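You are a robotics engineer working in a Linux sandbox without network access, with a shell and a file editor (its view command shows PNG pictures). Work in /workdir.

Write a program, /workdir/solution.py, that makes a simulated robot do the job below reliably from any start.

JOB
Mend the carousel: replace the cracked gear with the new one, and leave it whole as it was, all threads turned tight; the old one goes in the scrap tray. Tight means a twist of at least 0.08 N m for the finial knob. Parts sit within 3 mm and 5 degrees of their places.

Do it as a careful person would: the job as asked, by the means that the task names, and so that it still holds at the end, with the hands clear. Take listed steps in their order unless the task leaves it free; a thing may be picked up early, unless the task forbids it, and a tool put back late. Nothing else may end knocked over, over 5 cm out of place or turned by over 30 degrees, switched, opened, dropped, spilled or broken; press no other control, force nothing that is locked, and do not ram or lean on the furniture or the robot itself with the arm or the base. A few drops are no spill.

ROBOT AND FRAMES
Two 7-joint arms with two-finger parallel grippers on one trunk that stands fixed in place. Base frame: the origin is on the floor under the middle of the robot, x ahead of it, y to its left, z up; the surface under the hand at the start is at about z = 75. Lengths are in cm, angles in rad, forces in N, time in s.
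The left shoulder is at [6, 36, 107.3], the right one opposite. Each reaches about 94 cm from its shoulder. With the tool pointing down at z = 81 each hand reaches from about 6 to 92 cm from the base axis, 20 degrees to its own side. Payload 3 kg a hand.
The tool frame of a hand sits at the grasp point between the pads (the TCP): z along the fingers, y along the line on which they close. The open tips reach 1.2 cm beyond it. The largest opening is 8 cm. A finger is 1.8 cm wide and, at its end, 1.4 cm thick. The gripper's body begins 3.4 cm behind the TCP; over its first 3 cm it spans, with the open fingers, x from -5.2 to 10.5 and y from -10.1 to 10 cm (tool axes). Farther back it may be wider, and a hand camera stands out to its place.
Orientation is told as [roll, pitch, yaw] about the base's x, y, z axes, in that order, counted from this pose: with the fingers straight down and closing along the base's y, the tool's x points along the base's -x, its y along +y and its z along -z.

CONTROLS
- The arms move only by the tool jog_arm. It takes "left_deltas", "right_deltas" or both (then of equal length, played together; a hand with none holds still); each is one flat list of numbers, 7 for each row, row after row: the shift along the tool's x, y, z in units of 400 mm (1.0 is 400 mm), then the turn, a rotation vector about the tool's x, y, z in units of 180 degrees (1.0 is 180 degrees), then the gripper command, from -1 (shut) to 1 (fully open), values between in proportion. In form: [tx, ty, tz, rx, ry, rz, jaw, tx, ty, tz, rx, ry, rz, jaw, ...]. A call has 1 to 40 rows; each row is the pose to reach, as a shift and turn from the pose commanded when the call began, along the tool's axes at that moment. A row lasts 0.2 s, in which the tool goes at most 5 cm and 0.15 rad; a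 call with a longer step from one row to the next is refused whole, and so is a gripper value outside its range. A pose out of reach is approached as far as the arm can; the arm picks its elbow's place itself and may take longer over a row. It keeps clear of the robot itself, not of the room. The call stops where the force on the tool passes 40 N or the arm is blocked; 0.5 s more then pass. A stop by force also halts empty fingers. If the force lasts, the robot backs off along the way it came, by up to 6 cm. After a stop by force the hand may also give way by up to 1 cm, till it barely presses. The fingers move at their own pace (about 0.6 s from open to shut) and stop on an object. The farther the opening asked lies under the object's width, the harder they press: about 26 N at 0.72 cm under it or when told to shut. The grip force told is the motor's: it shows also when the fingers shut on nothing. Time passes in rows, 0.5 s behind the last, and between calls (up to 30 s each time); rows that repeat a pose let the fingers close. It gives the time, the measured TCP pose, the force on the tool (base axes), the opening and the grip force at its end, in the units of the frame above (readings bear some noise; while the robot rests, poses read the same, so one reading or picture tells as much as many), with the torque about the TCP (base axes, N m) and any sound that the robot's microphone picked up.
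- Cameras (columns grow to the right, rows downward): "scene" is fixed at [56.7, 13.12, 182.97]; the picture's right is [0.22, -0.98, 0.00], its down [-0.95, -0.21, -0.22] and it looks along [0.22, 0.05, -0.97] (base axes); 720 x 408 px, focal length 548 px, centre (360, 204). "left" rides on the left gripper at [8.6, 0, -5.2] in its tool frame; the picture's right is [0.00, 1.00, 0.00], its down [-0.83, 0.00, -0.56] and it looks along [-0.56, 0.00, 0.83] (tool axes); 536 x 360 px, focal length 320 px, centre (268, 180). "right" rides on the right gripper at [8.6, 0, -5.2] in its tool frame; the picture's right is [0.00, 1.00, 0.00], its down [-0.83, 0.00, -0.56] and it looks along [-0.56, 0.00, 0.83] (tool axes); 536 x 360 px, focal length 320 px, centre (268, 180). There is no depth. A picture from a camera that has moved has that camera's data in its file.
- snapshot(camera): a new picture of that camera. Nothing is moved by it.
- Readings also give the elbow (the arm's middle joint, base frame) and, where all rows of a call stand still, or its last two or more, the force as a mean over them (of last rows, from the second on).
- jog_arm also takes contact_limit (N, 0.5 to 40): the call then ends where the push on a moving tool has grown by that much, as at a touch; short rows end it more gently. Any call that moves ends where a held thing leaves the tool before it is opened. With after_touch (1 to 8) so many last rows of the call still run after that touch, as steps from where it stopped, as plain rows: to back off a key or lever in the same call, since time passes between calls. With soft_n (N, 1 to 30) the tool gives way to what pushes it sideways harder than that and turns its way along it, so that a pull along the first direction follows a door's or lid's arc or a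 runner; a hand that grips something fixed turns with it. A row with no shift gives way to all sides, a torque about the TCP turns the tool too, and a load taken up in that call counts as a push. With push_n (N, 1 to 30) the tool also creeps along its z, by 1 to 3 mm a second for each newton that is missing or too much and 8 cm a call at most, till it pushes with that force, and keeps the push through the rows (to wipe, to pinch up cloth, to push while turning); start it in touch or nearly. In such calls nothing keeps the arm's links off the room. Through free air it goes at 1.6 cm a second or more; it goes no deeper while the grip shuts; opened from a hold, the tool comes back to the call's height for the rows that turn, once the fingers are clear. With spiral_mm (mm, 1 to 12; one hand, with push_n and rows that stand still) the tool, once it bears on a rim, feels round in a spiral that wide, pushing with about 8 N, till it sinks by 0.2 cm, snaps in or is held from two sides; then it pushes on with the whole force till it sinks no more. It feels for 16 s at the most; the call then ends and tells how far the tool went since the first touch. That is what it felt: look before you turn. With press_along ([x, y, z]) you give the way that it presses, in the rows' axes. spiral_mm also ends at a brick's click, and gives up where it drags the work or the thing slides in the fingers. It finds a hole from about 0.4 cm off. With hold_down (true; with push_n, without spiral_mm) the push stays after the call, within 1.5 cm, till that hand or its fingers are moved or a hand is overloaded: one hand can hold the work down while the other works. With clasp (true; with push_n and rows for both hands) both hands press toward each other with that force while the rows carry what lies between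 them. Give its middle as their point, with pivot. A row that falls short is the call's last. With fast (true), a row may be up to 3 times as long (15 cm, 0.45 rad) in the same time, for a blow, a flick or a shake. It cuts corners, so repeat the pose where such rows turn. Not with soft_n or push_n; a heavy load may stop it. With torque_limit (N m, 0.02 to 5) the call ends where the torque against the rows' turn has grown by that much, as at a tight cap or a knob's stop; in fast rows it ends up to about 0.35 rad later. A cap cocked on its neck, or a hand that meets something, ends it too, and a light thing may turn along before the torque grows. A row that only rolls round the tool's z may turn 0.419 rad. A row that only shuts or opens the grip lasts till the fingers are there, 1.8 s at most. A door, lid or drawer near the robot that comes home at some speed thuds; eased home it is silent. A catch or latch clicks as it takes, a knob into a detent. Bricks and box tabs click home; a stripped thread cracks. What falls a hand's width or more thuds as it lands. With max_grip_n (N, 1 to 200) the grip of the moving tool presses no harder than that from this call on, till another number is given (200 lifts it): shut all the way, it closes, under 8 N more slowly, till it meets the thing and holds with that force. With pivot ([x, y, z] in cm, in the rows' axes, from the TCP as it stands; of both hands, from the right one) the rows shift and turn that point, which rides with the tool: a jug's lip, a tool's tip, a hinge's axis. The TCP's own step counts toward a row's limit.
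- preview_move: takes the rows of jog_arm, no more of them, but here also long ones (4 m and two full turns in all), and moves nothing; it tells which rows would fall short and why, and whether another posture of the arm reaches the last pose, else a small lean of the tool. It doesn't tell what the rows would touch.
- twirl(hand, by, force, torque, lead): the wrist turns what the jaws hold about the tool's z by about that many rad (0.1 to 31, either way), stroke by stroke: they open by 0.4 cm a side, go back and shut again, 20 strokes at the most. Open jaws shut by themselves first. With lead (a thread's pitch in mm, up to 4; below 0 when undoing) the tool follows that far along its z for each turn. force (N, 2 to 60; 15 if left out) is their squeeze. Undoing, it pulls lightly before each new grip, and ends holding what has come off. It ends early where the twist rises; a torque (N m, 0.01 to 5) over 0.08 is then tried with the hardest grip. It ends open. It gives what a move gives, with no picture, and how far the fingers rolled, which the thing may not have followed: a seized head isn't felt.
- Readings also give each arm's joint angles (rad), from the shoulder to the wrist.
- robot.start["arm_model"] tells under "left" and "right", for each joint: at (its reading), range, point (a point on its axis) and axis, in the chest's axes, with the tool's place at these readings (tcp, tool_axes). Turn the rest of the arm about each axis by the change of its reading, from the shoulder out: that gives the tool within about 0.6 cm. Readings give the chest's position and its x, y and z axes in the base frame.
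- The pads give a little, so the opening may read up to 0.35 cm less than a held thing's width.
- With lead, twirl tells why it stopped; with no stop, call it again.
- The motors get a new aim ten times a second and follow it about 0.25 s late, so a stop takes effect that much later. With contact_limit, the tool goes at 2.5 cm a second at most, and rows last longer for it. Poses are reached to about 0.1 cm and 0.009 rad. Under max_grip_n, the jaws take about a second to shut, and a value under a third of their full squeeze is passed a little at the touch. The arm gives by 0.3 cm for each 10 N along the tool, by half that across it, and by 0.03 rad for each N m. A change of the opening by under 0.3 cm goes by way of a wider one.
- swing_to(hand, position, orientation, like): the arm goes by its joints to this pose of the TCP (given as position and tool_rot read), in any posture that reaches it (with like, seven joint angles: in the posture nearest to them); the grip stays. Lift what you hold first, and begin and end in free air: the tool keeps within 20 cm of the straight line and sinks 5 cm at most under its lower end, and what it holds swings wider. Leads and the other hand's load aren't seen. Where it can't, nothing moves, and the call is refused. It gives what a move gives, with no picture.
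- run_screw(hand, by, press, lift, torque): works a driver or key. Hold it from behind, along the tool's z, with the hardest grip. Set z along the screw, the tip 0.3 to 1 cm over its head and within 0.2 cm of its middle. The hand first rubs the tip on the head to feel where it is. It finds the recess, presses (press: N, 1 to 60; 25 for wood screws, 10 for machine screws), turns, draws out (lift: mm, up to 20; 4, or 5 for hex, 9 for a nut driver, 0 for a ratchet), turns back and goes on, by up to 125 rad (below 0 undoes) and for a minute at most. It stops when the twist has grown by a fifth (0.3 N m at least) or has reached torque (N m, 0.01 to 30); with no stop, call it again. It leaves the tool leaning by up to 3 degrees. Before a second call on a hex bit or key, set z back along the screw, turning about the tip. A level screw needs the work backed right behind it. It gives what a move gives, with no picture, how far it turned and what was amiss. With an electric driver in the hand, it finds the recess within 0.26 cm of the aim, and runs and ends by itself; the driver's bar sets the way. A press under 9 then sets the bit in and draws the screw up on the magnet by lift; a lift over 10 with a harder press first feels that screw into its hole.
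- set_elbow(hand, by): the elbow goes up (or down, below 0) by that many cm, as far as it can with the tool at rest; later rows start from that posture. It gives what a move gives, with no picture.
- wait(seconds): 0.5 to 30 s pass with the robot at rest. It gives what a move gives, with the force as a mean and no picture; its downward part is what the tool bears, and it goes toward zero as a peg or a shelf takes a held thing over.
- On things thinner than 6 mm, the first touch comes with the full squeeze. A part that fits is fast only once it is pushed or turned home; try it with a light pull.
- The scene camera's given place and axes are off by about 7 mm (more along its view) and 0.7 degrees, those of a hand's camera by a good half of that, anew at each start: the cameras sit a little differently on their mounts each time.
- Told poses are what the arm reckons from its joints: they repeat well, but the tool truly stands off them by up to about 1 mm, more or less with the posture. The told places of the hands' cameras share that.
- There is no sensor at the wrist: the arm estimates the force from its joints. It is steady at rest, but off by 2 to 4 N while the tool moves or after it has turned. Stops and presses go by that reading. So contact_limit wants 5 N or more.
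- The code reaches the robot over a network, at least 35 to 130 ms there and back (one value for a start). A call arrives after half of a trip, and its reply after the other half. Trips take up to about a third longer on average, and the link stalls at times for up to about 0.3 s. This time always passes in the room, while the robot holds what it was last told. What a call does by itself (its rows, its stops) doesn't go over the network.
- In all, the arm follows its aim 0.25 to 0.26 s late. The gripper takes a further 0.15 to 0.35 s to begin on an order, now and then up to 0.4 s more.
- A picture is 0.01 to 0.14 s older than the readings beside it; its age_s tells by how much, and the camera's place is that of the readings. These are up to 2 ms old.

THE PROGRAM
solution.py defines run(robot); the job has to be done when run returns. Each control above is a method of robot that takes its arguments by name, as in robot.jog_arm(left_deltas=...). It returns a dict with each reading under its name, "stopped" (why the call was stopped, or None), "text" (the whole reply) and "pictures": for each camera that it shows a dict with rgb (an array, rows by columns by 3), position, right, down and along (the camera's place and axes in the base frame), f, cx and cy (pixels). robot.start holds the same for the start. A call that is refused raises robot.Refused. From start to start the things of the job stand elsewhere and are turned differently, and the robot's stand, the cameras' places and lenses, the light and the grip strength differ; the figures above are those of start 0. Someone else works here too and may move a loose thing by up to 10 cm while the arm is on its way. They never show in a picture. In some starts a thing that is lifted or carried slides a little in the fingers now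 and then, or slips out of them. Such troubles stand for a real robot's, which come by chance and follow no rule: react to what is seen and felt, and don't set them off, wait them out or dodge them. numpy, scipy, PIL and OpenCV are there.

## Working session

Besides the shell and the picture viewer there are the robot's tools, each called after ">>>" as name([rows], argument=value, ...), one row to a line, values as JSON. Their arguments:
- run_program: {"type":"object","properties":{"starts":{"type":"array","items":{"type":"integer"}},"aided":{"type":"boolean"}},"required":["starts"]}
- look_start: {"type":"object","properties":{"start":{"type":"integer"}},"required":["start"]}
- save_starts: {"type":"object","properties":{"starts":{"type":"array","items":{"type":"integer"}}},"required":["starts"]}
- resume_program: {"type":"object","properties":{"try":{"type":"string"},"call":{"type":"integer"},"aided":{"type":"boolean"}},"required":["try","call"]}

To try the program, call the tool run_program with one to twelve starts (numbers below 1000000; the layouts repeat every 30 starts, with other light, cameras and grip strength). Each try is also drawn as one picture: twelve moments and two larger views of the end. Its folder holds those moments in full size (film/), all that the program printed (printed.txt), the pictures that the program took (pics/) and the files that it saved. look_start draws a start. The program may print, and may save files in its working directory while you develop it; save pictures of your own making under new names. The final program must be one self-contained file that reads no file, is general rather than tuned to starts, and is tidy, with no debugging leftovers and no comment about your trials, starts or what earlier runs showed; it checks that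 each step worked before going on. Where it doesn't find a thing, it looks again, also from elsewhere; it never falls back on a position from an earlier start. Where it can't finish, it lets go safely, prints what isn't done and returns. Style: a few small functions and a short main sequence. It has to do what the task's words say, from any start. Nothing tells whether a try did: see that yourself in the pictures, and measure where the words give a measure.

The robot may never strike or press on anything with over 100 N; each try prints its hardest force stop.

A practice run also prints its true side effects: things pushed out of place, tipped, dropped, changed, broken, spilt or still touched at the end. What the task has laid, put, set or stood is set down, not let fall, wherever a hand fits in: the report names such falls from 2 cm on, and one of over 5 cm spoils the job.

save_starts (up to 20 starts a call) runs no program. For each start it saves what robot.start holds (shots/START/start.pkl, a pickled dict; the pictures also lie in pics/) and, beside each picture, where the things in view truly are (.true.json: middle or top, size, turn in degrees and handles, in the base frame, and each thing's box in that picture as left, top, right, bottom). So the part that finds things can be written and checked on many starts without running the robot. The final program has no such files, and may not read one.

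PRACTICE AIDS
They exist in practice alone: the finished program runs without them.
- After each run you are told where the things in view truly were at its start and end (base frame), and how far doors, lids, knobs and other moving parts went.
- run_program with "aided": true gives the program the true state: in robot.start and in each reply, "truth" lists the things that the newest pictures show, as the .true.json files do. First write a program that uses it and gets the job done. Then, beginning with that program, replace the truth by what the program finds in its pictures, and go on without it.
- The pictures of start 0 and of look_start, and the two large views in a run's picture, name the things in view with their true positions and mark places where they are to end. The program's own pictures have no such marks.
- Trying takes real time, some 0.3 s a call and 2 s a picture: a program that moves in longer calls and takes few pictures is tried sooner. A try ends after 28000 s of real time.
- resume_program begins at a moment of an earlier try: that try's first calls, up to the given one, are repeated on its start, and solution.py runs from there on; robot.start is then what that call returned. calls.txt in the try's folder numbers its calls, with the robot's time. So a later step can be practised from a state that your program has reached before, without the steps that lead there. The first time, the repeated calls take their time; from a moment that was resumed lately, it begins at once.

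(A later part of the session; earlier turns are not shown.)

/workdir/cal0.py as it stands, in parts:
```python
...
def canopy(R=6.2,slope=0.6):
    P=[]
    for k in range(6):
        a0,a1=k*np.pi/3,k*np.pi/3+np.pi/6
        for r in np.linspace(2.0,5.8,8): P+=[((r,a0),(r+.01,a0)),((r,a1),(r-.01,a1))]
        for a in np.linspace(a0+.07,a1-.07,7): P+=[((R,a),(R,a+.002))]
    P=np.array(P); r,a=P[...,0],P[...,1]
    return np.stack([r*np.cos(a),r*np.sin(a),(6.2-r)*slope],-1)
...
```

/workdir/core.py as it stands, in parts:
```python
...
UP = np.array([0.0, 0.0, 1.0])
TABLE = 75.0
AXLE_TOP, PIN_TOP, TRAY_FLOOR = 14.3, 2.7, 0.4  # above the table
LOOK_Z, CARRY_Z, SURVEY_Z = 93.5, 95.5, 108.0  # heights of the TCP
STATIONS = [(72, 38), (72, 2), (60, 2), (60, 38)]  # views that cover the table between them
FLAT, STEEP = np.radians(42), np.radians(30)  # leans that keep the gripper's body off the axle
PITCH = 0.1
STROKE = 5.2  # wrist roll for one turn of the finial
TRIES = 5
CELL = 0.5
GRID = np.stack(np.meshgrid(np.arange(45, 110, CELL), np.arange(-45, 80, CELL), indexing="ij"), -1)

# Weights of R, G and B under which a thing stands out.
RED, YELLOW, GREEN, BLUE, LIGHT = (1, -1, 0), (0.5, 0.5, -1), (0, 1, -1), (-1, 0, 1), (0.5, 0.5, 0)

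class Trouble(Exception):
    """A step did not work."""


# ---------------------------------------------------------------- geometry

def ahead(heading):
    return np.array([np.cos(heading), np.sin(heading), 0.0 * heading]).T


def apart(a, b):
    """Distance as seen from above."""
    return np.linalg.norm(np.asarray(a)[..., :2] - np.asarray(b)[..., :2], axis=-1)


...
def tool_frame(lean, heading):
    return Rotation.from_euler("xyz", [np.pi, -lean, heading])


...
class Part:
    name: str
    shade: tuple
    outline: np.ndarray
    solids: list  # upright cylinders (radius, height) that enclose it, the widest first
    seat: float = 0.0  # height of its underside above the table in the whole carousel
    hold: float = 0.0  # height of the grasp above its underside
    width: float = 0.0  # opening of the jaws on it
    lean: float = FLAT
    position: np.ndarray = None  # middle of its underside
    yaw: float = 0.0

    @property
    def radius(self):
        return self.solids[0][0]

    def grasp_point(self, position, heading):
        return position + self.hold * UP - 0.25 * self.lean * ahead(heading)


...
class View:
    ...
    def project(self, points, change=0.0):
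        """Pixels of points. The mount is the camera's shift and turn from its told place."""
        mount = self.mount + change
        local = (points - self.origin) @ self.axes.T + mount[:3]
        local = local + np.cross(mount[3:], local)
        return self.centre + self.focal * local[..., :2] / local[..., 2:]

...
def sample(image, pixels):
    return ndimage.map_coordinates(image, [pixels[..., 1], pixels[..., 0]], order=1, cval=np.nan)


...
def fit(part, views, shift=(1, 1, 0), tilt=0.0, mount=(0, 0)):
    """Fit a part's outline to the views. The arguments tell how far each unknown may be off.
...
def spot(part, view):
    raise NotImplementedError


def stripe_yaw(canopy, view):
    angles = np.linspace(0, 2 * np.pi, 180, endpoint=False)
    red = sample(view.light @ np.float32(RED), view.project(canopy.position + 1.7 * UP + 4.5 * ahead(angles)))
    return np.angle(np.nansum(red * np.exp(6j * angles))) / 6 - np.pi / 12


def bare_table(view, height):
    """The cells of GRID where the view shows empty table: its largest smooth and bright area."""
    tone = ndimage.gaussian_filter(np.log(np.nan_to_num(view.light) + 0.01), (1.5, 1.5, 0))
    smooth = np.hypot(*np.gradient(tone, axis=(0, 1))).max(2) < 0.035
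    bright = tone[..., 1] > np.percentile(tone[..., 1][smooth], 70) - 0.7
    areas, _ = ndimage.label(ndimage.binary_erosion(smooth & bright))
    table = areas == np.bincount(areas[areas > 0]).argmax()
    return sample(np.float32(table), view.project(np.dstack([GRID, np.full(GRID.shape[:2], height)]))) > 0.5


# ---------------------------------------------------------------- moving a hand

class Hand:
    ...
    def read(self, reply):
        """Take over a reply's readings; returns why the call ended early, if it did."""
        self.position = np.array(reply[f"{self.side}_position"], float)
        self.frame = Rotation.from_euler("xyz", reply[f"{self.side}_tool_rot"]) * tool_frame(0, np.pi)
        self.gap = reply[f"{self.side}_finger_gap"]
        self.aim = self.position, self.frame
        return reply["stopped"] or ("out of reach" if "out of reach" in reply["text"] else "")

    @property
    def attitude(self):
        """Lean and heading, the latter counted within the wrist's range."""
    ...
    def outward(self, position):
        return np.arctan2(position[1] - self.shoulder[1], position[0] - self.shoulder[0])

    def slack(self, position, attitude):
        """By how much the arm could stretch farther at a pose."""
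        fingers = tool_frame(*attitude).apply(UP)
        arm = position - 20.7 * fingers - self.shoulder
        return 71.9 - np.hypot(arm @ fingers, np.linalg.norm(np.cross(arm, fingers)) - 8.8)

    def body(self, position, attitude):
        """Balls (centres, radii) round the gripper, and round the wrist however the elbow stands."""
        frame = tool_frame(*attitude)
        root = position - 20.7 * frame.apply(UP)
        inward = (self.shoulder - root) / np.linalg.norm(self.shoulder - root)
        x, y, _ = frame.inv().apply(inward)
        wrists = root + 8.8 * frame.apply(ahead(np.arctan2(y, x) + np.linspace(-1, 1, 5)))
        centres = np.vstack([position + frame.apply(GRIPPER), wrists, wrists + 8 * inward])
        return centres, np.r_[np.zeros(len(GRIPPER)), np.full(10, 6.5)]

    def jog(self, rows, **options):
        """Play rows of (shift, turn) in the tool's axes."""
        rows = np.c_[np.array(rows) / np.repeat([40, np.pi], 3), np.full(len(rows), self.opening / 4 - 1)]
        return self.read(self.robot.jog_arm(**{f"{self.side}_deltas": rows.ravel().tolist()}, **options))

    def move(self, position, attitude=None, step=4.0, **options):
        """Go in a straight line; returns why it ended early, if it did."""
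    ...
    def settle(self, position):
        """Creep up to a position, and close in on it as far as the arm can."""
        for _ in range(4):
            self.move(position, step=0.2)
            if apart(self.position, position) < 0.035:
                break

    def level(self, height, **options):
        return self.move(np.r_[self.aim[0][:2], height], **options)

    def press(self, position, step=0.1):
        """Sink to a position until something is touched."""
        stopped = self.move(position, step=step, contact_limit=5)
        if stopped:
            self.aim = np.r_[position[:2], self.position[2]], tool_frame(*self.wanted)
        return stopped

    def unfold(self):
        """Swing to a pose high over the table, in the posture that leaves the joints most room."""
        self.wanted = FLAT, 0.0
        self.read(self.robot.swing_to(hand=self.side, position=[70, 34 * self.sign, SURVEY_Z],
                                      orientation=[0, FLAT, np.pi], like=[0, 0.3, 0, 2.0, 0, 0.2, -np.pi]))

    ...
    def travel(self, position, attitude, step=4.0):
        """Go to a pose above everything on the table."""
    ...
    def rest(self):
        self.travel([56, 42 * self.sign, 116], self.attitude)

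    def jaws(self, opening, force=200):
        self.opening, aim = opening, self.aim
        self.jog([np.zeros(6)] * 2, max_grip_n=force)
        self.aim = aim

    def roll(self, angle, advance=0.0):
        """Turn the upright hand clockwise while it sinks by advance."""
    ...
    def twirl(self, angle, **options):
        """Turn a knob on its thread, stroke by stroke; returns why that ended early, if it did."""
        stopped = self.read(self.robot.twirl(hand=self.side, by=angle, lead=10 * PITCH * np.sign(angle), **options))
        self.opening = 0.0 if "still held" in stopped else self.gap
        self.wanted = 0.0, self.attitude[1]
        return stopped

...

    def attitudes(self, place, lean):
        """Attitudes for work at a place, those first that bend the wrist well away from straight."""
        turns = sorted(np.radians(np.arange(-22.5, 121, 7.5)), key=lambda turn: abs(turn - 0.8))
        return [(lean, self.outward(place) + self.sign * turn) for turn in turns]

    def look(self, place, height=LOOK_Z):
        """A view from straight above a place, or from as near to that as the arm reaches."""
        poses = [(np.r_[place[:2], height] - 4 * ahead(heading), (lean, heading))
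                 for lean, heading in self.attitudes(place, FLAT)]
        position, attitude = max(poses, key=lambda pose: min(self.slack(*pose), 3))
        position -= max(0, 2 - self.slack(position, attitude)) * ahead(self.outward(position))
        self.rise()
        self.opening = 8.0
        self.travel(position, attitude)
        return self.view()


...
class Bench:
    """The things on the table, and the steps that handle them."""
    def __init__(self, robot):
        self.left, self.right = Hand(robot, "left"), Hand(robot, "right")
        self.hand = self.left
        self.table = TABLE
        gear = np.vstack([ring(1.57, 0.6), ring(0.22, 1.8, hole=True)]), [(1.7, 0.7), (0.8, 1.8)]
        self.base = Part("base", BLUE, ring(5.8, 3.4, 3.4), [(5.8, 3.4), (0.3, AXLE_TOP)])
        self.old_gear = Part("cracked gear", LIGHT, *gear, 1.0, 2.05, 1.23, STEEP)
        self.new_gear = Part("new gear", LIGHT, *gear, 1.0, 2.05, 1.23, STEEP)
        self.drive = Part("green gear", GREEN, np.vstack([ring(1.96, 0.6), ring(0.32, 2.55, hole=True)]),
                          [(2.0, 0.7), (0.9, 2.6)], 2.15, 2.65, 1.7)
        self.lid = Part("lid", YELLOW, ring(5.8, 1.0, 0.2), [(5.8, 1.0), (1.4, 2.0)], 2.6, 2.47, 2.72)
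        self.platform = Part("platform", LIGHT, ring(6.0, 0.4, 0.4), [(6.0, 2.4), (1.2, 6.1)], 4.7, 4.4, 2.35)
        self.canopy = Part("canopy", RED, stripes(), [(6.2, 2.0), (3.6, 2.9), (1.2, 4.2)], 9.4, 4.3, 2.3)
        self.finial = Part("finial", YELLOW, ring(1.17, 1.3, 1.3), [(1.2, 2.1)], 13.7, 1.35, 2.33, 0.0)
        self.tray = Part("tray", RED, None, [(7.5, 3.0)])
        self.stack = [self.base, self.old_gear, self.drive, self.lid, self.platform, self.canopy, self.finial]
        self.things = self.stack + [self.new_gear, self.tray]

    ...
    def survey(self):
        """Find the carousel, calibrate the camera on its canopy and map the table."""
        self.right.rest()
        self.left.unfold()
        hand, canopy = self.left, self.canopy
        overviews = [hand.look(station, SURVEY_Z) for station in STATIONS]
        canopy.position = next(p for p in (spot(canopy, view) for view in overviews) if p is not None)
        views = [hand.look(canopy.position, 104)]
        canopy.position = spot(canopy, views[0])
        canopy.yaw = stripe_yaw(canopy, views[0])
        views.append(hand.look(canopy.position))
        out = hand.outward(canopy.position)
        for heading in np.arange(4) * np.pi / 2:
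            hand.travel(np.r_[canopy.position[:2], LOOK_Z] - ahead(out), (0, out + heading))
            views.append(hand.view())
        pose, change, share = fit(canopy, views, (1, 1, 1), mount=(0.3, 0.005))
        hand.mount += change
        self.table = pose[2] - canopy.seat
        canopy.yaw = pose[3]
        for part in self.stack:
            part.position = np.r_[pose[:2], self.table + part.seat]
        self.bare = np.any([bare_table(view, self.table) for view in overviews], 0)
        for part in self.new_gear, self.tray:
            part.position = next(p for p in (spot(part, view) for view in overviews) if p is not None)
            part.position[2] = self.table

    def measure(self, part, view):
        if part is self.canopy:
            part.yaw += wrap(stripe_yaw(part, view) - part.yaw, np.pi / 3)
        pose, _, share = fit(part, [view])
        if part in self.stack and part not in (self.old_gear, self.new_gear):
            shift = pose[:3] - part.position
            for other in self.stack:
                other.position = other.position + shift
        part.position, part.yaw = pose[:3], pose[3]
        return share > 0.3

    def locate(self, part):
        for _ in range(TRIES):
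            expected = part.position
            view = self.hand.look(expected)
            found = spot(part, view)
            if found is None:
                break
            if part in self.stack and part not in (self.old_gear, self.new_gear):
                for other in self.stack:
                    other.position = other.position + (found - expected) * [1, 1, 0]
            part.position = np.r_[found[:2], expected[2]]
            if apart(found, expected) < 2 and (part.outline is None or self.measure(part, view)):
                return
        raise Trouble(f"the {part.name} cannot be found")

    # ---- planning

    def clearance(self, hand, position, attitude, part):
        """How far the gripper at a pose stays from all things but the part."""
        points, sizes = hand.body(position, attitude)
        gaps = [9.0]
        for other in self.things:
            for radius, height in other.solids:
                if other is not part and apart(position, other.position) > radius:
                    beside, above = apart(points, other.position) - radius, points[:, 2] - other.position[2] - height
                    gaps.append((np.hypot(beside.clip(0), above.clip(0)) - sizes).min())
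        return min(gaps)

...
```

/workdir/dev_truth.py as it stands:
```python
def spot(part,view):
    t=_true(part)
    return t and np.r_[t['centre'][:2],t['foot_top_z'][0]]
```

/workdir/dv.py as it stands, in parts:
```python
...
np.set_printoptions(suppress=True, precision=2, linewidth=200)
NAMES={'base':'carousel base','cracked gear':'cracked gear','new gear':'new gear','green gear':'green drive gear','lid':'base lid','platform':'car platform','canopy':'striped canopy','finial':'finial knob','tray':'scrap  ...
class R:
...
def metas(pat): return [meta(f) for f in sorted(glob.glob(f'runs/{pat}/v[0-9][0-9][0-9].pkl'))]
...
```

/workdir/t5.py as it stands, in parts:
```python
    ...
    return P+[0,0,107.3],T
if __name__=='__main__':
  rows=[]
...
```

```bash
cd /workdir && python - <<'E'
s=open('core.py').read()
def between(a,b,new):
    global s
    i=s.index(a); j=s.index(b,i) if b else len(s); s=s[:i]+new+s[j:]
def rep(a,b):
    global s
    assert s.count(a)==1,(a,s.count(a)); s=s.replace(a,b)
rep('''class Trouble(Exception):
    """A step did not work."""
''','''class Trouble(Exception):
    """The job cannot go on."""


class Mishap(Trouble):
    """A part was missed, lost or not seated; the step can be tried again."""
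''')
between("def bare_table(","# ---------------------------------------------------------------- moving a hand",'''def table_map(view, height):
    """For each cell of GRID: 1 in the view's largest smooth, bright area, 0 outside, NaN if unseen."""
    tone = ndimage.gaussian_filter(np.log(view.light + 0.01), (1.5, 1.5, 0))
    slope = np.hypot(*np.gradient(tone, axis=(0, 1))).max(2)
    smooth = slope < 0.02 + 2.5 * np.nanmedian(slope)
    bright = tone[..., 1] > np.percentile(tone[..., 1][smooth], 70) - 0.7
    areas, _ = ndimage.label(ndimage.binary_erosion(smooth & bright, border_value=1))
    table = np.where(np.isnan(slope), np.nan, areas == np.bincount(areas[areas > 0]).argmax())
    return sample(table, view.project(np.dstack([GRID, np.full(GRID.shape[:2], height)]))).round()


''')
rep('''        self.aim = self.position, self.frame
        return reply''','''        self.aim = self.position, self.frame
        if self.opening == 0 and self.gap < 0.5:
            self.opening = 8.0
            raise Mishap("the fingers are empty")
        return reply''')
rep("np.linspace(-1, 1, 5)))","self.sign * np.linspace(0, 1, 5)))")
between("    def attitudes(","    def look(",'''    def attitudes(self, place, lean):
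        """Attitudes for work at a place. Unless the arm is stretched out, the wrist must stay bent."""
        least = -22.5 if self.slack(place, (lean, self.outward(place))) < 12 else 30
        turns = sorted(np.radians(np.arange(least, 121, 7.5)), key=lambda turn: abs(turn - 0.8))
        return [(lean, self.outward(place) + self.sign * turn) for turn in turns]

''')
rep("self.attitudes(place, FLAT)]","self.attitudes(np.r_[place[:2], height], FLAT)]")
between("        self.bare = np.any(",None,'''        for part in self.new_gear, self.tray:
            part.position = next(p for p in (spot(part, view) for view in overviews) if p is not None)
            part.position[2] = self.table
        cells = np.fmax.reduce([table_map(view, self.table) for view in overviews])
        clutter = (cells == 0) & (GRID[..., 0] > canopy.position[0])
        for part in canopy, self.new_gear, self.tray:
            clutter &= apart(GRID, part.position) > part.radius + 3
        self.to_edge = CELL * ndimage.distance_transform_edt(cells == 1)
        self.to_clutter = CELL * ndimage.distance_transform_edt(~ndimage.binary_opening(clutter, iterations=3))

    def shift(self, part, position):
        """Note a part's new position; what stands on the same axle has moved with it."""
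        step = np.r_[position[:2] - part.position[:2], 0]
        for other in self.stack if part in self.stack and part.lean != STEEP else [part]:
            other.position = other.position + step

    def measure(self, part, view):
        """Refine a part's position in a close view; tells whether it is there."""
        if part is self.canopy:
            part.yaw = stripe_yaw(part, view)
        pose, _, share = fit(part, [view])
        if share > 0.4:
            self.shift(part, pose)
        return share > 0.4

    def locate(self, part):
        for _ in range(TRIES):
            expected = part.position
            view = self.hand.look(expected)
            found = spot(part, view)
            if found is None:
                break
            self.shift(part, found)
            if apart(found, expected) < 3 and (part is self.tray or self.measure(part, view)):
                return
        raise Trouble(f"the {part.name} cannot be found")

    def seat(self, part):
        """Where a part belongs in the carousel."""
        return self.base.position + (self.pin if part.lean == STEEP else part.seat * UP)

    # ---- planning

    def clearance(self, hand, position, attitude, part):
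        """How far the gripper at a pose stays from everything but the part."""
        points, sizes = hand.body(position, attitude)
        feet = points[sizes == 0, :2] - np.outer(points[sizes == 0, 2] - self.table, [0.4, 0])  # the leaflet leans back
        gaps = [ndimage.map_coordinates(self.to_clutter, (feet - GRID[0, 0]).T / CELL, order=1, cval=9).min()]
        for other in self.things:
            for radius, height in other.solids:
                if other is not part and apart(position, other.position) > radius:
                    beside, above = apart(points, other.position) - radius, points[:, 2] - other.position[2] - height
                    gaps.append((np.hypot(beside.clip(0), 2 * above.clip(0)) - sizes).min())
        return min(gaps)

    def attitude(self, hand, part, position, margins=(1.5, 0.8, 0.3)):
        """The best attitude in which a hand can hold the part at a position, or None."""
        for margin in margins:
            for attitude in hand.attitudes(position, part.lean):
                point = part.grasp_point(position, attitude[1])
                if hand.slack(point, attitude) > margin and self.clearance(hand, point, attitude, part) > margin:
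                    return attitude
        return None

    def free_place(self, part, hands):
        """A bare place where each of the hands can hold the part."""
        room = self.to_edge > max(part.radius + 1.5, 4)
        for other in self.things:
            if other is not part:
                spacing = 7.5 if other is self.new_gear else 3.5
                room &= apart(GRID, other.position) > part.radius + other.radius + spacing
        places = np.c_[GRID[room], np.full(room.sum(), self.table)]
        handy = np.mean([(75, 38 * hand.sign) for hand in hands], 0)
        for place in places[np.argsort(apart(places, handy))][::3]:
            if all(self.attitude(hand, part, place, [1.5]) for hand in hands):
                return place
        raise Trouble(f"there is no room for the {part.name}")

    def use(self, hand):
        """Let the other hand go out of the way. A new hand's camera is checked against the base."""
        if hand is not self.hand:
            self.hand.rest()
            self.hand = hand
            hand.unfold()
            if not hand.mount.any():
                views = [hand.look(self.base.position, height) for height in (104, LOOK_Z)]
                hand.mount += fit(self.base, views, (0, 0, 0), mount=(0.3, 0.005))[1]

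    # ---- handling

    def grasp(self, part):
        """Grasp a part that has just been located, after a last look from close by."""
        hand, expected = self.hand, part.position
        attitude = self.attitude(hand, part, expected)
        point = part.grasp_point(expected, attitude[1])
        hand.opening = part.width + 1.5
        hand.travel(np.r_[point[:2], LOOK_Z], attitude)
        hand.move(point + 3.3 * UP, step=2.5)
        if not self.measure(part, hand.view()) or apart(part.position, expected) > 0.3:
            raise Mishap(f"the {part.name} has moved")
        hand.move(part.grasp_point(part.position, attitude[1]), step=0.4, contact_limit=8)
        hand.jaws(0)
        if abs(hand.gap - part.width) > 0.25 or hand.position[2] > point[2] + 0.3:
            raise Mishap(f"the {part.name} is badly held")
        self.held = hand.frame.inv().apply(part.position - hand.position) * [1, 0, 1]

    def carry(self, part, place):
        """Bring the held part over a place; returns where the TCP must go to put it there."""
        hand = self.hand
        attitude = self.attitude(hand, part, place)
        if attitude is None:
            raise Trouble(f"the place for the {part.name} cannot be reached")
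        goal = place - tool_frame(*attitude).apply(self.held)
        if part in self.stack:
            self.stack.remove(part)
        hand.level(CARRY_Z, step=1.5)
        hand.travel(np.r_[goal[:2], CARRY_Z], attitude, step=3)
        return goal

    def release(self, part, place):
        self.hand.jaws(part.width + 1.2)
        part.position, self.held = place, None

    def set_down(self, part, place):
        goal = self.carry(part, place)
        self.hand.move(goal + 1.6 * UP, step=2.5)
        self.hand.touch(goal)
        self.release(part, place)

    def put_on(self, part):
        """Lower the held part over its axle or pin, let go and press it home."""
        hand, place = self.hand, self.seat(part)
        goal = self.carry(part, place)
        entry = goal + (part.entry - part.seat) * UP
        hand.move(entry + 1.6 * UP, step=2.5)
        hand.settle(entry + 1.0 * UP)
        hand.view()
        if hand.press(entry - 0.7 * UP) and hand.position[2] > entry[2] - 0.35:
            down = hand.frame.inv().apply(-UP).tolist()
            hand.jog([np.zeros(6)] * 4, push_n=4, spiral_mm=3, press_along=down)
        goal[:2] = hand.aim[0][:2]
        if hand.position[2] > goal[2] + 2:
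            hand.press(goal + UP, step=0.4)
        hand.touch(goal)
        if hand.position[2] > entry[2] - 0.2:
            self.park(part)
            raise Mishap(f"the {part.name} does not go on")
        self.release(part, place)
        self.stack.append(part)
        self.press_home(part, goal)

    def press_home(self, part, goal):
        """Press on a part's hub with the fingertips, and check its height."""
        hand = self.hand
        lift = part.solids[-1][1] + FINGERTIP - part.hold
        hand.level(hand.position[2] + lift + 0.5)
        hand.jaws(part.width - 0.8)
        hand.touch(goal + lift * UP)
        print("HOME", part.name, round(hand.position[2] - goal[2] - lift, 2))
        hand.view()
        if hand.position[2] > goal[2] + lift + 0.25:
            raise Mishap(f"the {part.name} does not go home")

    def park(self, part):
        self.set_down(part, self.free_place(part, [self.left]))

    def relay(self, part):
        """Set the held part down where the other hand reaches it too."""
        self.set_down(part, self.free_place(part, [self.left, self.right]))

    def recover(self, part):
        """After a mishap, let go. A part that was lost lies on its seat or somewhere below the hand."""
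        hand, lost, self.held = self.hand, self.held is not None, None
        hand.jaws(part.width + 1.5)
        if lost:
            below, part.position = np.r_[hand.position[:2], self.table], self.seat(part)
            if apart(below, part.position) < 1 and self.measure(part, hand.look(below)):
                self.stack += [part] * (part not in self.stack)
            else:
                part.position = below

    def handle(self, part, action, hand=None):
        """Find a part, take it in a hand and do an action with it; begin anew after a mishap."""
        hand = hand or self.left
        other = self.right if hand is self.left else self.left
        for _ in range(TRIES):
            try:
                self.locate(part)
                taker = next((h for h in (hand, other) if self.attitude(h, part, part.position)), None)
                if taker is None:
                    raise Trouble(f"neither hand reaches the {part.name}")
                if taker is not self.hand:
                    self.use(taker)
                    continue
                self.grasp(part)
                if taker is hand:
                    return action(part)
                self.relay(part)
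                self.use(hand)
            except Mishap as mishap:
                print(f"Trying again: {mishap}.")
                self.recover(part)
        raise Trouble(f"the {part.name} could not be handled")

    # ---- the steps

    def turn_finial(self, way, strokes, force):
        """Turn the finial down (way 1) or up (-1), bearing on it so that the carousel stays put."""
        hand = self.hand
        middle = hand.outward(hand.position) + STROKE / 2 - 0.3
        for _ in range(strokes):
            angle = hand.attitude[1] - middle + way * STROKE / 2
            hand.jaws(0, force)
            hand.roll(0, 0.15)
            hand.roll(angle, angle / 2 / np.pi * PITCH)
            hand.jaws(self.finial.width + 1.1)
            hand.roll(-way * STROKE, -0.15)

    def unscrew(self, finial):
        if finial in self.stack:
            self.turn_finial(-1, 8, 200)
            self.hand.view()
            if "come off" not in self.hand.twirl(-20):
                raise Trouble("the finial does not come off")
            self.held = finial.hold * UP
        self.park(finial)

    def screw(self, finial):
        hand, place = self.hand, self.seat(finial)
        entry = self.carry(finial, place) + (finial.entry - finial.seat) * UP
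        hand.move(entry + 1.6 * UP)
        hand.settle(entry + 1.0 * UP)
        hand.touch(entry)
        hand.view()
        finial.position = place
        self.stack.append(finial)
        self.turn_finial(1, 7, 12)
        hand.view()
        if "rose" not in hand.twirl(20, torque=0.1):
            raise Trouble("the finial is not tight")
        self.held = None
        hand.view()

    def scrap(self, gear):
        self.set_down(gear, self.tray.position + TRAY_FLOOR * UP)

    def remove_gear(self):
        gear = self.old_gear
        for part in self.tray, self.base, gear:
            self.locate(part)
        self.pin = gear.position - self.base.position
        near = self.attitude(self.left, gear, self.tray.position, [0.8])
        self.handle(gear, self.scrap, self.left if near else self.right)
        self.locate(gear)

    def refit(self, part):
        self.use(self.left)
        self.locate(max(self.stack, key=lambda other: other.radius + other.seat / 100))
        self.handle(part, self.screw if part is self.finial else self.put_on)


def run(robot):
    bench = Bench(robot)
    covers = [bench.canopy, bench.platform, bench.lid, bench.drive]
    try:
        bench.survey()
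        bench.handle(bench.finial, bench.unscrew)
        for part in covers:
            bench.handle(part, bench.park)
        bench.remove_gear()
        for part in [bench.new_gear, *reversed(covers), bench.finial]:
            bench.refit(part)
        bench.locate(bench.canopy)
        print("The carousel is mended.")
    except Trouble as trouble:
        print(f"The carousel is not mended: {trouble}.")
        bench.hand.view()
    bench.hand.rest()
''')
rep("AXLE_TOP, PIN_TOP, TRAY_FLOOR = 14.3, 2.7, 0.4  # above the table","AXLE_TOP, PIN_TOP, TRAY_FLOOR = 14.3, 2.7, 0.4  # above the table\nFINGERTIP = 1.49  # how far a leaning finger reaches below the TCP")
rep("    lean: float = FLAT\n","    lean: float = FLAT\n    entry: float = AXLE_TOP  # height of its underside when its hole meets what it goes over\n")
rep('''1.0, 2.05, 1.23, STEEP)
        self.new_gear''','''1.0, 2.05, 1.23, STEEP)
        self.new_gear''')
rep('self.new_gear = Part("new gear", LIGHT, *gear, 1.0, 2.05, 1.23, STEEP)','self.new_gear = Part("new gear", LIGHT, *gear, 1.0, 2.05, 1.23, STEEP, PIN_TOP)')
rep("2.6, 2.47, 2.72)","2.6, 2.47, 2.72, FLAT, 3.9)")
rep("        self.table = TABLE\n","        self.table = TABLE\n        self.held = None  # underside of the part in the hand, in the tool frame\n        self.pin = None  # the small gear's seat, from the base\n")
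rep("TRIES = 5","TRIES = 8")
rep('''    def unfold(self):''','''    def touch(self, position):
        """Sink onto something that is expected to stop the hand at a position."""
        for _ in range(3):
            if not self.press(position - 0.35 * UP) or self.position[2] < position[2] + 0.15:
                break

    def unfold(self):''')
open('core.py','w').write(s)
E
cat > t7.py <<'E'
# offline planning check
from dv import *
import time
rng=np.random.default_rng(0)
def setup(d):
    ms=metas(d[5:])[:4]; vs=[view(o) for o in ms]; b=bench()
    T={}
    for o in ms: T.update(o['truth'])
    c=np.array(T['carousel base']['centre'][:2])
    for p in b.stack: p.position=np.r_[c,75+p.seat]
    a=np.radians(T['carousel base']['yaw']-45); b.pin=2.7*ahead(a)+UP; b.old_gear.position=b.base.position+b.pin
    b.new_gear.position=np.r_[T['new gear']['centre'][:2],75]; b.tray.position=np.r_[T['scrap tray']['centre'][:2],75]
    cells=np.fmax.reduce([table_map(v,75.) for v in vs]); clutter=(cells==0)&(GRID[...,0]>c[0])
    for part in b.canopy,b.new_gear,b.tray: clutter&=apart(GRID,part.position)>part.radius+3
    b.to_edge=CELL*ndimage.distance_transform_edt(cells==1); b.to_clutter=CELL*ndimage.distance_transform_edt(~ndimage.binary_opening(clutter,iterations=3))
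    return b
def A(b,h,p,pos):
    for m in (1.5,.8,.3):
        a=b.attitude(h,p,pos,[m])
        if a: return f"{np.degrees(a[1]-h.outward(pos)):.0f}"+('' if m==1.5 else f'/{m}')
    return 'NONE'
if __name__=='__main__':
  for d in sorted(sum((glob.glob('runs/'+a) for a in sys.argv[1:]),[])):
    b=setup(d); out=[]; t0=time.time(); L,Rr=b.left,b.right
    try:
        for p in b.finial,b.canopy,b.platform,b.lid,b.drive:
            a=A(b,L,p,p.position); b.stack.remove(p); p.position=b.free_place(p,[L]); out.append(f"{p.name[:3]} {a}>{p.position[0]:.0f},{p.position[1]:.0f}@{A(b,L,p,p.position)}")
        g=b.old_gear; out.append(f"old {A(b,L,g,g.position)} tray {A(b,L,g,b.tray.position)} R{A(b,Rr,g,b.tray.position)} new {A(b,L,b.new_gear,b.new_gear.position)} R{A(b,Rr,b.new_gear,b.new_gear.position)}")
        out.append(f"relay {b.free_place(g,[L,Rr])[:2]}")
    except Trouble as e: out.append(str(e))
    print(d[5:].replace('start',''),' '.join(out),'%.0fs'%(time.time()-t0))
E
python t7.py '025_start*' '024_start??'
```

```text
024_15 fin 45>70,40@120 can 45>72,60@45 pla 45>85,69@15 lid 45>70,-5@45 gre 82>68,21@45 old NONE tray 45 RNONE new 45 RNONE relay [71.  6.] 1s
024_19 fin 45>75,38@45 can 45>78,28@53 pla 45>84,44@45 there is no room for the lid 0s
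024_27 fin 45>75,38@45 can 45>86,41@45 pla 45>68,46@45 lid 45>80,56@45 gre 60>74,16@68 old 60/0.3 tray 45 R-45 new 45 RNONE relay [67.  4.] 1s
024_29 fin 45>75,38@45 can 45>70,48@45 pla 45>80,28@45 lid 45>84,56@45 gre 75>68,36@45 old NONE tray 45 R-45 new 45 R-45 relay [69.  0.] 0s
025_0 fin 45>79,42@45 can 45>86,34@22 pla 45>73,50@45 lid 45>88,49@45 gre 53>84,60@60 old 45/0.3 tray 22/0.8 R-45 new 68 RNONE relay [72.   2.5] 1s
025_1 fin 45/0.3>77,35@82 can 45>87,40@53 pla 45>82,55@45 lid 45>70,15@45 gre 45>70,32@45 old 68/0.3 tray 45 R-45 new 45 RNONE relay [68.   2.5] 0s
025_2 fin 45>75,38@45 can 45>72,28@45 pla 45>68,46@45 lid 45>84,50@15 gre 45>82,38@38 old NONE tray 38 R-45 new 45/0.3 R-7/0.3 relay [64.  -5.5] 1s
025_3 fin 45>75,38@45 can 45>78,48@45 pla 45>70,24@45 lid 45>70,-4@45 gre 45>69,41@45 old NONE tray NONE R-45 new 45 RNONE relay [81.5 -5. ] 0s
025_4 fin 45/0.8>74,38@45 can 45>75,49@45 pla 45>70,28@45 lid 45>66,62@45 gre 45>66,40@30 old 53/0.3 tray 45 R-45 new 45 RNONE relay [79.   3.5] 1s
025_5 fin 45>75,42@45 can 45>86,40@45 pla 45>71,52@45 lid 45>86,56@45 gre 45>67,22@45 old 98/0.3 tray 8/0.8 R-22 new 82 RNONE relay [72.  1.] 1s
025_6 fin 45>76,38@45 can 45>67,46@45 pla 45>85,34@45 lid 45>82,49@45 gre 45>74,56@68 old NONE tray 38 R-45 new 45 RNONE relay [75.   0.5] 0s
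025_7 fin 45>75,38@45 can 45>72,48@45 pla 45>84,33@30 lid 45>88,48@45 gre 45>69,35@68 old 98/0.3 tray 45 R-22 new 45 R-22 relay [70.   9.5] 0s
025_8 fin 45>75,38@45 can 45>78,48@45 pla 45>66,32@45 there is no room for the lid 0s
025_9 fin 45>75,38@45 can 45>78,48@45 pla 45>82,30@45 lid 45>66,34@53 gre 45>66,45@45 old NONE tray NONE R-45 new 45 R-45 relay [65.5  4.5] 1s
```

```bash
cd /workdir && cat > ed.py <<'E'
s=open('core.py').read()
def between(a,b,new):
    global s
    assert s.count(a)==1,(a,s.count(a)); i=s.index(a); j=s.index(b,i) if b else len(s); s=s[:i]+new+s[j:]; open('core.py','w').write(s)
def rep(a,b):
    global s
    assert s.count(a)==1,(a,s.count(a)); s=s.replace(a,b); open('core.py','w').write(s)
E
python - <<'E'
from ed import *
between("    def attitude(self, hand, part","    def free_place",'''    def attitude(self, hand, part, position, margins=(1.5, 0.8, 0.2)):
        """The best attitude in which a hand can hold the part at a position, or None."""
        options = hand.attitudes(position, part.lean)
        if 2 < apart(position, self.base.position) < 4:  # the axle must pass between finger and camera
            x, y, _ = self.base.position - position
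            headings = np.arctan2(y, x) + np.radians([-45, 45])
            options = [(part.lean, heading) for heading in sorted(headings, key=lambda h: abs(h - 0.85))]
        for margin in margins:
            for attitude in options:
                point = part.grasp_point(position, attitude[1])
                if hand.slack(point, attitude) > margin and self.clearance(hand, point, attitude, part) > margin:
                    return attitude
        return None

''')
rep("spacing = 7.5 if other is self.new_gear else 3.5","spacing = 4 if other in (self.base, self.new_gear) else 2")
rep("handy = np.mean([(75, 38 * hand.sign) for hand in hands], 0)","handy = (72, 0) if self.right in hands else self.base.position + [0, 2 * part.radius, 0]")
E
python t7.py '025_start*' '024_start??'
```

```text
024_15 fin 45>72,40@82 can 45>72,56@45 pla 45>82,66@37 lid 45>71,14@45 gre 82>68,36@30 old 78/0.3 tray 45 RNONE new 45 RNONE relay [72.  0.] 2s
024_19 fin 45>76,20@82 can 45>86,24@53 pla 45>71,28@45 lid 45>82,37@75 gre 45>70,16@45 old 93/0.3 tray 45 R-45 new NONE R-22 relay [71.5 -0.5] 2s
024_27 fin 45>68,39@82 can 45>77,42@45 pla 45>66,50@45 lid 45>85,30@68 gre 60>62,40@75 old 59/0.3 tray 45 R-45 new 45 RNONE relay [67.  0.] 1s
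024_29 fin 45>80,24@53 can 45>72,30@37 pla 45>82,40@45 lid 45>66,42@52 gre 75>64,13@45 old 72/0.3 tray 45 R-45 new 45 R-45 relay [69.5  0. ] 2s
025_0 fin 45>80,34@68 can 45>80,43@45 pla 45>89,32@45 lid 45>70,54@30 gre 53>79,10@53 old 47/0.3 tray 22/0.8 R-45 new 68 RNONE relay [71.  0.] 2s
025_1 fin 45/0.3>84,35@98 can 45>92,40@38 pla 45>72,32@45 lid 45>82,50@38 gre 45>73,22@53 old 69/0.3 tray 45 R-45 new 45 RNONE relay [68.5  0. ] 2s
025_2 fin 45>66,18@90 can 45>74,22@53 pla 45>66,32@45 lid 45>80,35@45 gre 45>82,14@15 old 72/0.3 tray 38 R-45 new 45/0.3 R-7/0.3 relay [63. -5.] 2s
025_3 fin 45>78,22@98 can 45>70,28@45 pla 45>77,40@45 lid 45>72,-4@45 gre 45>70,17@45 old 41/0.3 tray NONE R-45 new 53 RNONE relay [67.5  4.5] 3s
025_4 fin 45/0.8>79,32@82 can 45>74,40@45 pla 45>69,26@45 lid 45>88,48@45 gre 45>72,16@45 old 54/0.3 tray 45 R-45 new 38 RNONE relay [74.5  4.5] 2s
025_5 fin 45>81,32@82 can 45>81,41@45 pla 45>70,51@45 lid 45>90,52@45 gre 45>68,25@45 old 99/0.3 tray 8/0.8 R-22 new 82 RNONE relay [72.  0.] 2s
025_6 fin 45>77,26@82 can 45>86,30@45 pla 45>76,40@45 lid 45>66,6@45 gre 45>72,22@38 old 43/0.3 tray 38 R-45 new 45 RNONE relay [73.5  0.5] 2s
025_7 fin 45>76,33@60 can 45>71,42@45 pla 45>84,35@45 lid 45>83,49@45 gre 45>69,10@45 old 98/0.3 tray 45 R-22 new 45 R-22 relay [67.5 -6.5] 4s
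025_8 fin 45>70,12@105 can 45>68,22@45 pla 45>79,31@45 lid 45>66,36@45 gre 45>66,8@45 old 55/0.3 tray NONE R-45 new 68 R-15/0.8 relay [63.  0.] 1s
025_9 fin 45>66,30@75 can 45>75,32@45 pla 45>66,44@45 lid 45>80,46@38 gre 45>82,22@0 old 72/0.3 tray NONE R-45 new 45 R-45 relay [69.  3.] 3s
```

```bash
cd /workdir && python - <<'E'
from ed import *
rep("handy = (72, 0) if self.right in hands else self.base.position + [0, 2 * part.radius, 0]","handy = (72, 0 if self.right in hands else 50 if part is self.finial else self.base.position[1] + 12)")
rep("2 * above.clip(0)","above.clip(0)")
rep("(cells == 0) & (GRID[..., 0] > canopy.position[0])","(cells == 0) & (cells == 1).any(1, keepdims=True)")
E
sed -i 's/clutter=(cells==0)&(GRID\[...,0\]>c\[0\])/clutter=(cells==0)\&(cells==1).any(1,keepdims=True)/' t7.py; python t7.py '025_start*' '024_start??'; cat core.py dev.py dev_truth.py > solution.py
```

```text
024_15 fin 45>72,50@45 can 45>76,58@45 pla 45>71,-5@45 lid 90>71,14@45 gre 97>71,42@75 old 78/0.3 tray 45 RNONE new 53 RNONE relay [ 73.5 -17. ] 2s
024_19 fin 45>72,48@120 can 45>71,22@30 pla 45>85,24@45 lid 45>75,35@38 gre 45>68,12@53 old 93/0.3 tray 45 R-45 new NONE R0 relay [69.5  2. ] 2s
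024_27 fin 45>72,50@45 can 45>77,42@45 pla 45>86,30@75 lid 68>80,56@-22 gre 75>66,40@60 old 59/0.3 tray 45 R-45 new 45 RNONE relay [67.  0.] 1s
024_29 fin 45>72,50@45 can 45>74,28@75 pla 45>66,40@45 lid 82>82,40@45 gre 90>63,29@45 old 72/0.3 tray 45 R-45 new 45 R-45 relay [68.5  0. ] 1s
025_0 fin 45>72,50@45 can 45>83,36@38 pla 45>82,51@45 lid 53>70,6@45 gre 68>73,42@38 old 47/0.3 tray 22/0.8 R-45 new 75 RNONE relay [70. -3.] 1s
025_1 fin 45/0.3>72,51@45 can 45>72,32@38 pla 45>83,41@45 lid 45>70,15@45 gre 45>68,54@90 old 69/0.3 tray 45 R-45 new 45 RNONE relay [68.5  0. ] 1s
025_2 fin 45>72,50@45 can 45>74,22@60 pla 45>66,33@45 lid 45>80,36@45 gre 45>64,18@30 old 72/0.3 tray 38 R-45 new -7/0.3 R-7/0.3 relay [63. -5.] 1s
025_3 fin 45>72,50@38 can 45>72,25@98 pla 45>74,39@45 lid 53>71,-4@45 gre 60>68,16@53 old 41/0.3 tray NONE R-45 new 60 RNONE relay [67.  5.] 0s
025_4 fin 45/0.8>72,50@45 can 45>72,32@38 pla 45>68,18@45 lid 45>81,48@53 gre 30>62,36@30 old 54/0.3 tray 45 R-45 new 45 RNONE relay [64.5  5.5] 4s
025_5 fin 45>72,50@45 can 45>84,36@45 pla 45>82,50@45 lid 45>70,6@45 gre 45>67,27@45 old 99/0.3 tray 8/0.8 R-22 new 82 RNONE relay [72. -4.] 0s
025_6 fin 45>72,50@45 can 45>82,30@-15 pla 45>67,42@45 lid 53>66,6@45 gre 60>72,22@30 old 43/0.3 tray 38 R-45 new 38 RNONE relay [66. -5.] 1s
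025_7 fin 45>72,50@45 can 45>72,37@75 pla 45>85,32@22 lid 45>82,46@-7 gre 45>68,54@30 old 98/0.3 tray 45 R-22 new 45 R-22 relay [68.5  5. ] 2s
025_8 fin 45>72,50@45 can 45>66,19@45 pla 45>78,26@45 lid 45>66,33@45 gre 38>65,8@45 old 55/0.3 tray NONE R-45 new 75/0.8 R-22/0.3 relay [63.  0.] 0s
025_9 fin 45>72,50@45 can 45>73,34@53 pla 45>84,42@45 there is no room for the lid 0s
```

```bash
cd /workdir && python - <<'E'
from ed import *
rep("handy = (72, 0 if self.right in hands else 50 if part is self.finial else self.base.position[1] + 12)","handy = (72, 0) if self.right in hands else (H[0], H[1]) if part is self.finial else (H[2], self.base.position[1] + H[3])")
rep("gaps.append((np.hypot(beside.clip(0), above.clip(0)) - sizes).min())","gaps.append(np.where(sizes, np.hypot(beside.clip(0), above.clip(0)) - sizes, np.maximum(beside, 3 * above)).min())")
rep("CELL = 0.5\n","CELL = 0.5\nH=[50,55,60,15]\n")
E
cat > t8.py <<'E'
from t7 import *
import copy
B=[(d,setup(d)) for d in sorted(glob.glob('runs/025_start*')+glob.glob('runs/024_start??'))]
for HH in ([50,55,60,15],[50,55,70,12],[50,55,40,20],[66,60,70,12],[66,60,80,10],[50,70,75,10]):
    core.H[:]=HH; res=[]
    for d,b0 in B:
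        b=copy.deepcopy(b0); n=0
        try:
            for p in [b.finial,b.canopy,b.platform]+[None]*4:
                if p is None: p=copy.copy(b.lid); b.things.append(p)
                p.position=b.free_place(p,[b.left]); n+=1
        except Trouble: pass
        res.append(n-1)
    print(HH,res)
E
python t8.py
```

```text
[50, 55, 60, 15] [5, 4, 6, 6, 6, 6, 6, 6, 6, 6, 5, 5, 6, 4]
[50, 55, 70, 12] [5, 6, 6, 6, 6, 6, 5, 6, 6, 6, 6, 4, 6, 4]
[50, 55, 40, 20] [5, 4, 6, 6, 6, 6, 6, 5, 6, 6, 5, 5, 5, 4]
[66, 60, 70, 12] [5, 6, 6, 6, 6, 6, 5, 6, 6, 6, 5, 4, 6, 4]
[66, 60, 80, 10] [4, 4, 6, 6, 6, 6, 5, 5, 6, 6, 5, 6, 6, 4]
[50, 70, 75, 10] [5, 5, 6, 6, 6, 6, 6, 6, 6, 6, 5, 4, 6, 4]
```

```bash
cd /workdir && python - <<'E'
from ed import *
rep("(H[0], H[1]) if part is self.finial else (H[2], self.base.position[1] + H[3])","(50, 55) if part is self.finial else (70, self.base.position[1] + 12)")
rep("H=[50,55,60,15]\n","")
E
python t7.py '025_start*' '024_start??'; cat core.py dev.py dev_truth.py > solution.py
```

```text
024_15 fin 45>68,55@45 can 45>76,58@45 pla 45>71,-5@45 lid 45>70,14@45 gre 45>69,41@82 old 78/0.3 tray 45 RNONE new 45 RNONE relay [69.5  5. ] 1s
024_19 fin 45>68,49@105 can 45>71,22@30 pla 45>85,24@45 lid 45>70,36@45 gre 45>68,12@60 old 93/0.3 tray 45 R-45 new NONE R-22 relay [71.5 -0.5] 1s
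024_27 fin 45>62,55@45 can 45>70,42@105 pla 45>82,34@7 lid 45>82,49@45 gre 45>70,53@120 old 59/0.3 tray 45 R-45 new 45 RNONE relay [67.  0.] 0s
024_29 fin 45>62,55@45 can 45>74,28@75 pla 45>66,40@45 lid 45>82,40@45 gre 45>63,29@45 old 72/0.3 tray 45 R-45 new 45 R-45 relay [69.5  0. ] 0s
025_0 fin 45>68,55@45 can 45>82,38@45 pla 45>76,51@45 lid 45>90,26@0 gre 45>68,42@45 old 47/0.3 tray 22/0.8 R-45 new 45 RNONE relay [71.  0.] 0s
025_1 fin 45/0.3>68,55@45 can 45>71,32@45 pla 45>83,40@45 lid 45>70,15@45 gre 45>74,52@45 old 69/0.3 tray 45 R-45 new 45 RNONE relay [68.5  0. ] 0s
025_2 fin 45>62,55@38 can 45>70,22@68 pla 45>79,34@45 lid 45>65,36@45 gre 45>62,15@38 old 72/0.3 tray 38 R-45 new -15/0.8 R0/0.8 relay [78.5 -3. ] 0s
025_3 fin 45>67,52@97 can 45>70,24@30 pla 45>73,38@45 lid 45>70,-4@45 gre 45>68,14@53 old 41/0.3 tray NONE R-45 new 60 RNONE relay [67.  5.] 0s
025_4 fin 45/0.8>62,54@45 can 45>70,32@45 pla 45>68,18@45 lid 45>70,46@45 gre 45>62,40@45 old 54/0.3 tray 45 R-45 new 45 RNONE relay [74.5  4.5] 0s
025_5 fin 45>67,55@45 can 45>70,44@45 pla 45>84,36@45 lid 45>83,50@45 gre 45>67,27@45 old 99/0.3 tray 8/0.8 R-22 new 45 RNONE relay [72.  0.] 0s
025_6 fin 45>63,55@45 can 45>82,30@-15 pla 45>72,42@45 lid 45>66,6@45 gre 45>72,22@38 old 43/0.3 tray 38 R-45 new 45 RNONE relay [73.5  0.5] 0s
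025_7 fin 45>68,54@97 can 45>71,36@75 pla 45>85,32@22 lid 45>82,46@22 gre 45>70,47@45 old 98/0.3 tray 45 R-22 new 45 R-22 relay [68.5  5. ] 0s
025_8 fin 45>62,52@97 can 45>66,19@45 pla 45>78,26@45 lid 45>66,33@45 gre 45>65,8@45 old 55/0.3 tray NONE R-45 new 38 R-15/0.8 relay [63.  0.] 0s
025_9 fin 45>62,54@98 can 45>72,33@53 pla 45>68,46@45 lid 45>84,41@45 gre 45>82,28@22 old 72/0.3 tray NONE R-45 new 45 R-45 relay [69.  3.] 1s
```

>>> run_program(starts=[2,3,19,14,12,23], aided=true)

```text
start 2: the program ran to its end; ended at 753 s after 408 calls; force stops 0; side effects: none; picture: runs/026_start2/film.png
truly, at the start (base frame, cm): carousel base middle [69.0, 5.4, 82.2], turned -135.0 degrees; base lid middle [69.0, 5.4, 78.6], turned -135.0 degrees; car platform middle [69.0, 5.4, 82.8], turned -135.0 degrees; striped canopy middle [69.0, 5.4, 86.5], turned -135.0 degrees; new gear middle [81.1, 4.2, 75.9], turned -137.0 degrees; finial knob middle [69.0, 5.4, 89.8], turned -135.0 degrees; scrap tray top [73.8, -14.6, 75.4], turned -82.0 degrees; leaflet middle [97.3, 21.9, 88.3], turned -92.0 degrees; scrap tray middle [73.8, -14.6, 76.5], turned -82.0 degrees
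truly, at the end (base frame, cm): carousel base middle [69.1, 5.0, 82.2], turned -128.0 degrees; base lid middle [69.1, 5.0, 78.6], turned -129.0 degrees; car platform middle [69.1, 5.0, 82.8], turned -129.0 degrees; striped canopy middle [69.1, 5.0, 86.5], turned -129.0 degrees; finial knob middle [69.1, 5.0, 89.8], turned -168.0 degrees; cracked gear middle [73.8, -14.7, 76.3], turned 179.0 degrees; scrap tray top [73.8, -14.6, 75.4], turned -82.0 degrees

start 3: the program ran to its end; ended at 751 s after 410 calls; force stops 0; side effects: none; picture: runs/026_start3/film.png
truly, at the start (base frame, cm): carousel base middle [78.9, 9.5, 82.2], turned -71.0 degrees; base lid middle [78.9, 9.5, 78.6], turned -71.0 degrees; car platform middle [78.9, 9.5, 82.8], turned -71.0 degrees; striped canopy middle [78.9, 9.5, 86.5], turned -71.0 degrees; new gear middle [84.3, 31.1, 75.9], turned -112.0 degrees; finial knob middle [78.9, 9.5, 89.8], turned -71.0 degrees; scrap tray top [85.7, -20.1, 75.4], turned -55.0 degrees
truly, at the end (base frame, cm): carousel base middle [79.3, 9.2, 82.2], turned -119.0 degrees; base lid middle [79.4, 9.1, 78.6], turned -121.0 degrees; car platform middle [79.3, 9.1, 82.8], turned -124.0 degrees; striped canopy middle [79.3, 9.1, 86.5], turned -121.0 degrees; finial knob middle [79.3, 9.2, 89.8], turned -152.0 degrees; cracked gear middle [85.5, -20.1, 76.3], turned -123.0 degrees; scrap tray top [85.7, -20.1, 75.4], turned -55.0 degrees

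start 19: the program ran to its end; ended at 781 s after 431 calls; force stops 0; side effects: none; picture: runs/026_start19/film.png
truly, at the start (base frame, cm): carousel base middle [79.5, 7.9, 82.2], turned -109.0 degrees; base lid middle [79.5, 7.9, 78.6], turned -109.0 degrees; car platform middle [79.5, 7.9, 82.8], turned -109.0 degrees; striped canopy middle [79.5, 7.9, 86.5], turned -109.0 degrees; new gear middle [87.0, -7.7, 75.9], turned -175.0 degrees; finial knob middle [79.5, 7.9, 89.8], turned -109.0 degrees; scrap tray top [70.7, -13.5, 75.4], turned -78.0 degrees; scrap tray middle [70.7, -13.5, 76.5], turned -78.0 degrees
truly, at the end (base frame, cm): carousel base middle [79.1, 7.7, 82.2], turned -108.0 degrees; base lid middle [79.1, 7.7, 78.6], turned -108.0 degrees; car platform middle [79.1, 7.7, 82.8], turned -107.0 degrees; striped canopy middle [79.1, 7.7, 86.5], turned -99.0 degrees; finial knob middle [79.1, 7.7, 89.8], turned -142.0 degrees; cracked gear middle [70.5, -13.5, 76.3], turned -173.0 degrees; scrap tray top [70.7, -13.5, 75.4], turned -78.0 degrees

start 14: the program ran to its end; ended at 688 s after 391 calls; force stops 0; side effects: none; picture: runs/026_start14/film.png
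truly, at the start (base frame, cm): carousel base middle [74.8, 20.9, 82.2], turned -48.0 degrees; base lid middle [74.8, 20.9, 78.6], turned -48.0 degrees; car platform middle [74.8, 20.9, 82.8], turned -48.0 degrees; striped canopy middle [74.8, 20.9, 86.5], turned -48.0 degrees; new gear middle [87.8, 18.8, 75.9], turned -109.0 degrees; finial knob middle [74.8, 20.9, 89.8], turned -48.0 degrees; scrap tray top [74.4, -6.0, 75.4], turned -87.0 degrees; scrap tray middle [74.4, -6.0, 76.5], turned -87.0 degrees
truly, at the end (base frame, cm): carousel base middle [74.7, 21.3, 82.2], turned -54.0 degrees; base lid middle [74.7, 21.3, 78.6], turned -54.0 degrees; car platform middle [74.7, 21.3, 82.8], turned -54.0 degrees; striped canopy middle [74.7, 21.3, 86.5], turned -54.0 degrees; finial knob middle [74.7, 21.3, 89.8], turned -79.0 degrees; cracked gear middle [74.3, -6.1, 76.3], turned -75.0 degrees; scrap tray top [74.4, -6.0, 75.4], turned -87.0 degrees

start 12: the program ran to its end; ended at 720 s after 400 calls; force stops 0; side effects: none; picture: runs/026_start12/film.png
truly, at the start (base frame, cm): carousel base middle [80.9, 28.7, 82.2], turned -67.0 degrees; base lid middle [80.9, 28.7, 78.6], turned -67.0 degrees; car platform middle [80.9, 28.7, 82.8], turned -67.0 degrees; striped canopy middle [80.9, 28.7, 86.5], turned -67.0 degrees; new gear middle [69.9, 15.9, 75.9], turned 174.0 degrees; finial knob middle [80.9, 28.7, 89.8], turned -67.0 degrees; scrap tray top [79.2, -5.8, 75.4], turned -64.0 degrees; scrap tray middle [79.2, -5.8, 76.5], turned -64.0 degrees
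truly, at the end (base frame, cm): carousel base middle [81.1, 28.2, 82.2], turned -65.0 degrees; base lid middle [81.1, 28.2, 78.6], turned -65.0 degrees; car platform middle [81.1, 28.1, 82.8], turned -64.0 degrees; striped canopy middle [81.2, 28.1, 86.5], turned -65.0 degrees; finial knob middle [81.1, 28.2, 89.8], turned -87.0 degrees; cracked gear middle [79.2, -5.8, 76.3], turned -74.0 degrees; scrap tray top [79.2, -5.8, 75.4], turned -64.0 degrees

start 23: the program ran to its end; ended at 749 s after 414 calls; force stops 0; side effects: none; picture: runs/026_start23/film.png
truly, at the start (base frame, cm): carousel base middle [80.1, 19.9, 82.2], turned 180.0 degrees; base lid middle [80.1, 19.9, 78.6], turned 180.0 degrees; car platform middle [80.1, 19.9, 82.8], turned 180.0 degrees; striped canopy middle [80.1, 19.9, 86.5], turned 180.0 degrees; new gear middle [81.1, 35.3, 75.9], turned 111.0 degrees; finial knob middle [80.1, 19.9, 89.8], turned 180.0 degrees; scrap tray top [73.3, -9.3, 75.4], turned -53.0 degrees; scrap tray middle [73.3, -9.3, 76.5], turned -53.0 degrees
truly, at the end (base frame, cm): carousel base middle [80.4, 19.5, 82.2], turned 167.0 degrees; base lid middle [80.4, 19.5, 78.6], turned 165.0 degrees; car platform middle [80.4, 19.5, 82.8], turned 164.0 degrees; striped canopy middle [80.4, 19.5, 86.5], turned 163.0 degrees; finial knob middle [80.4, 19.5, 89.8], turned 143.0 degrees; cracked gear middle [73.2, -9.3, 76.3], turned -171.0 degrees; scrap tray top [73.3, -9.3, 75.4], turned -53.0 degrees
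```

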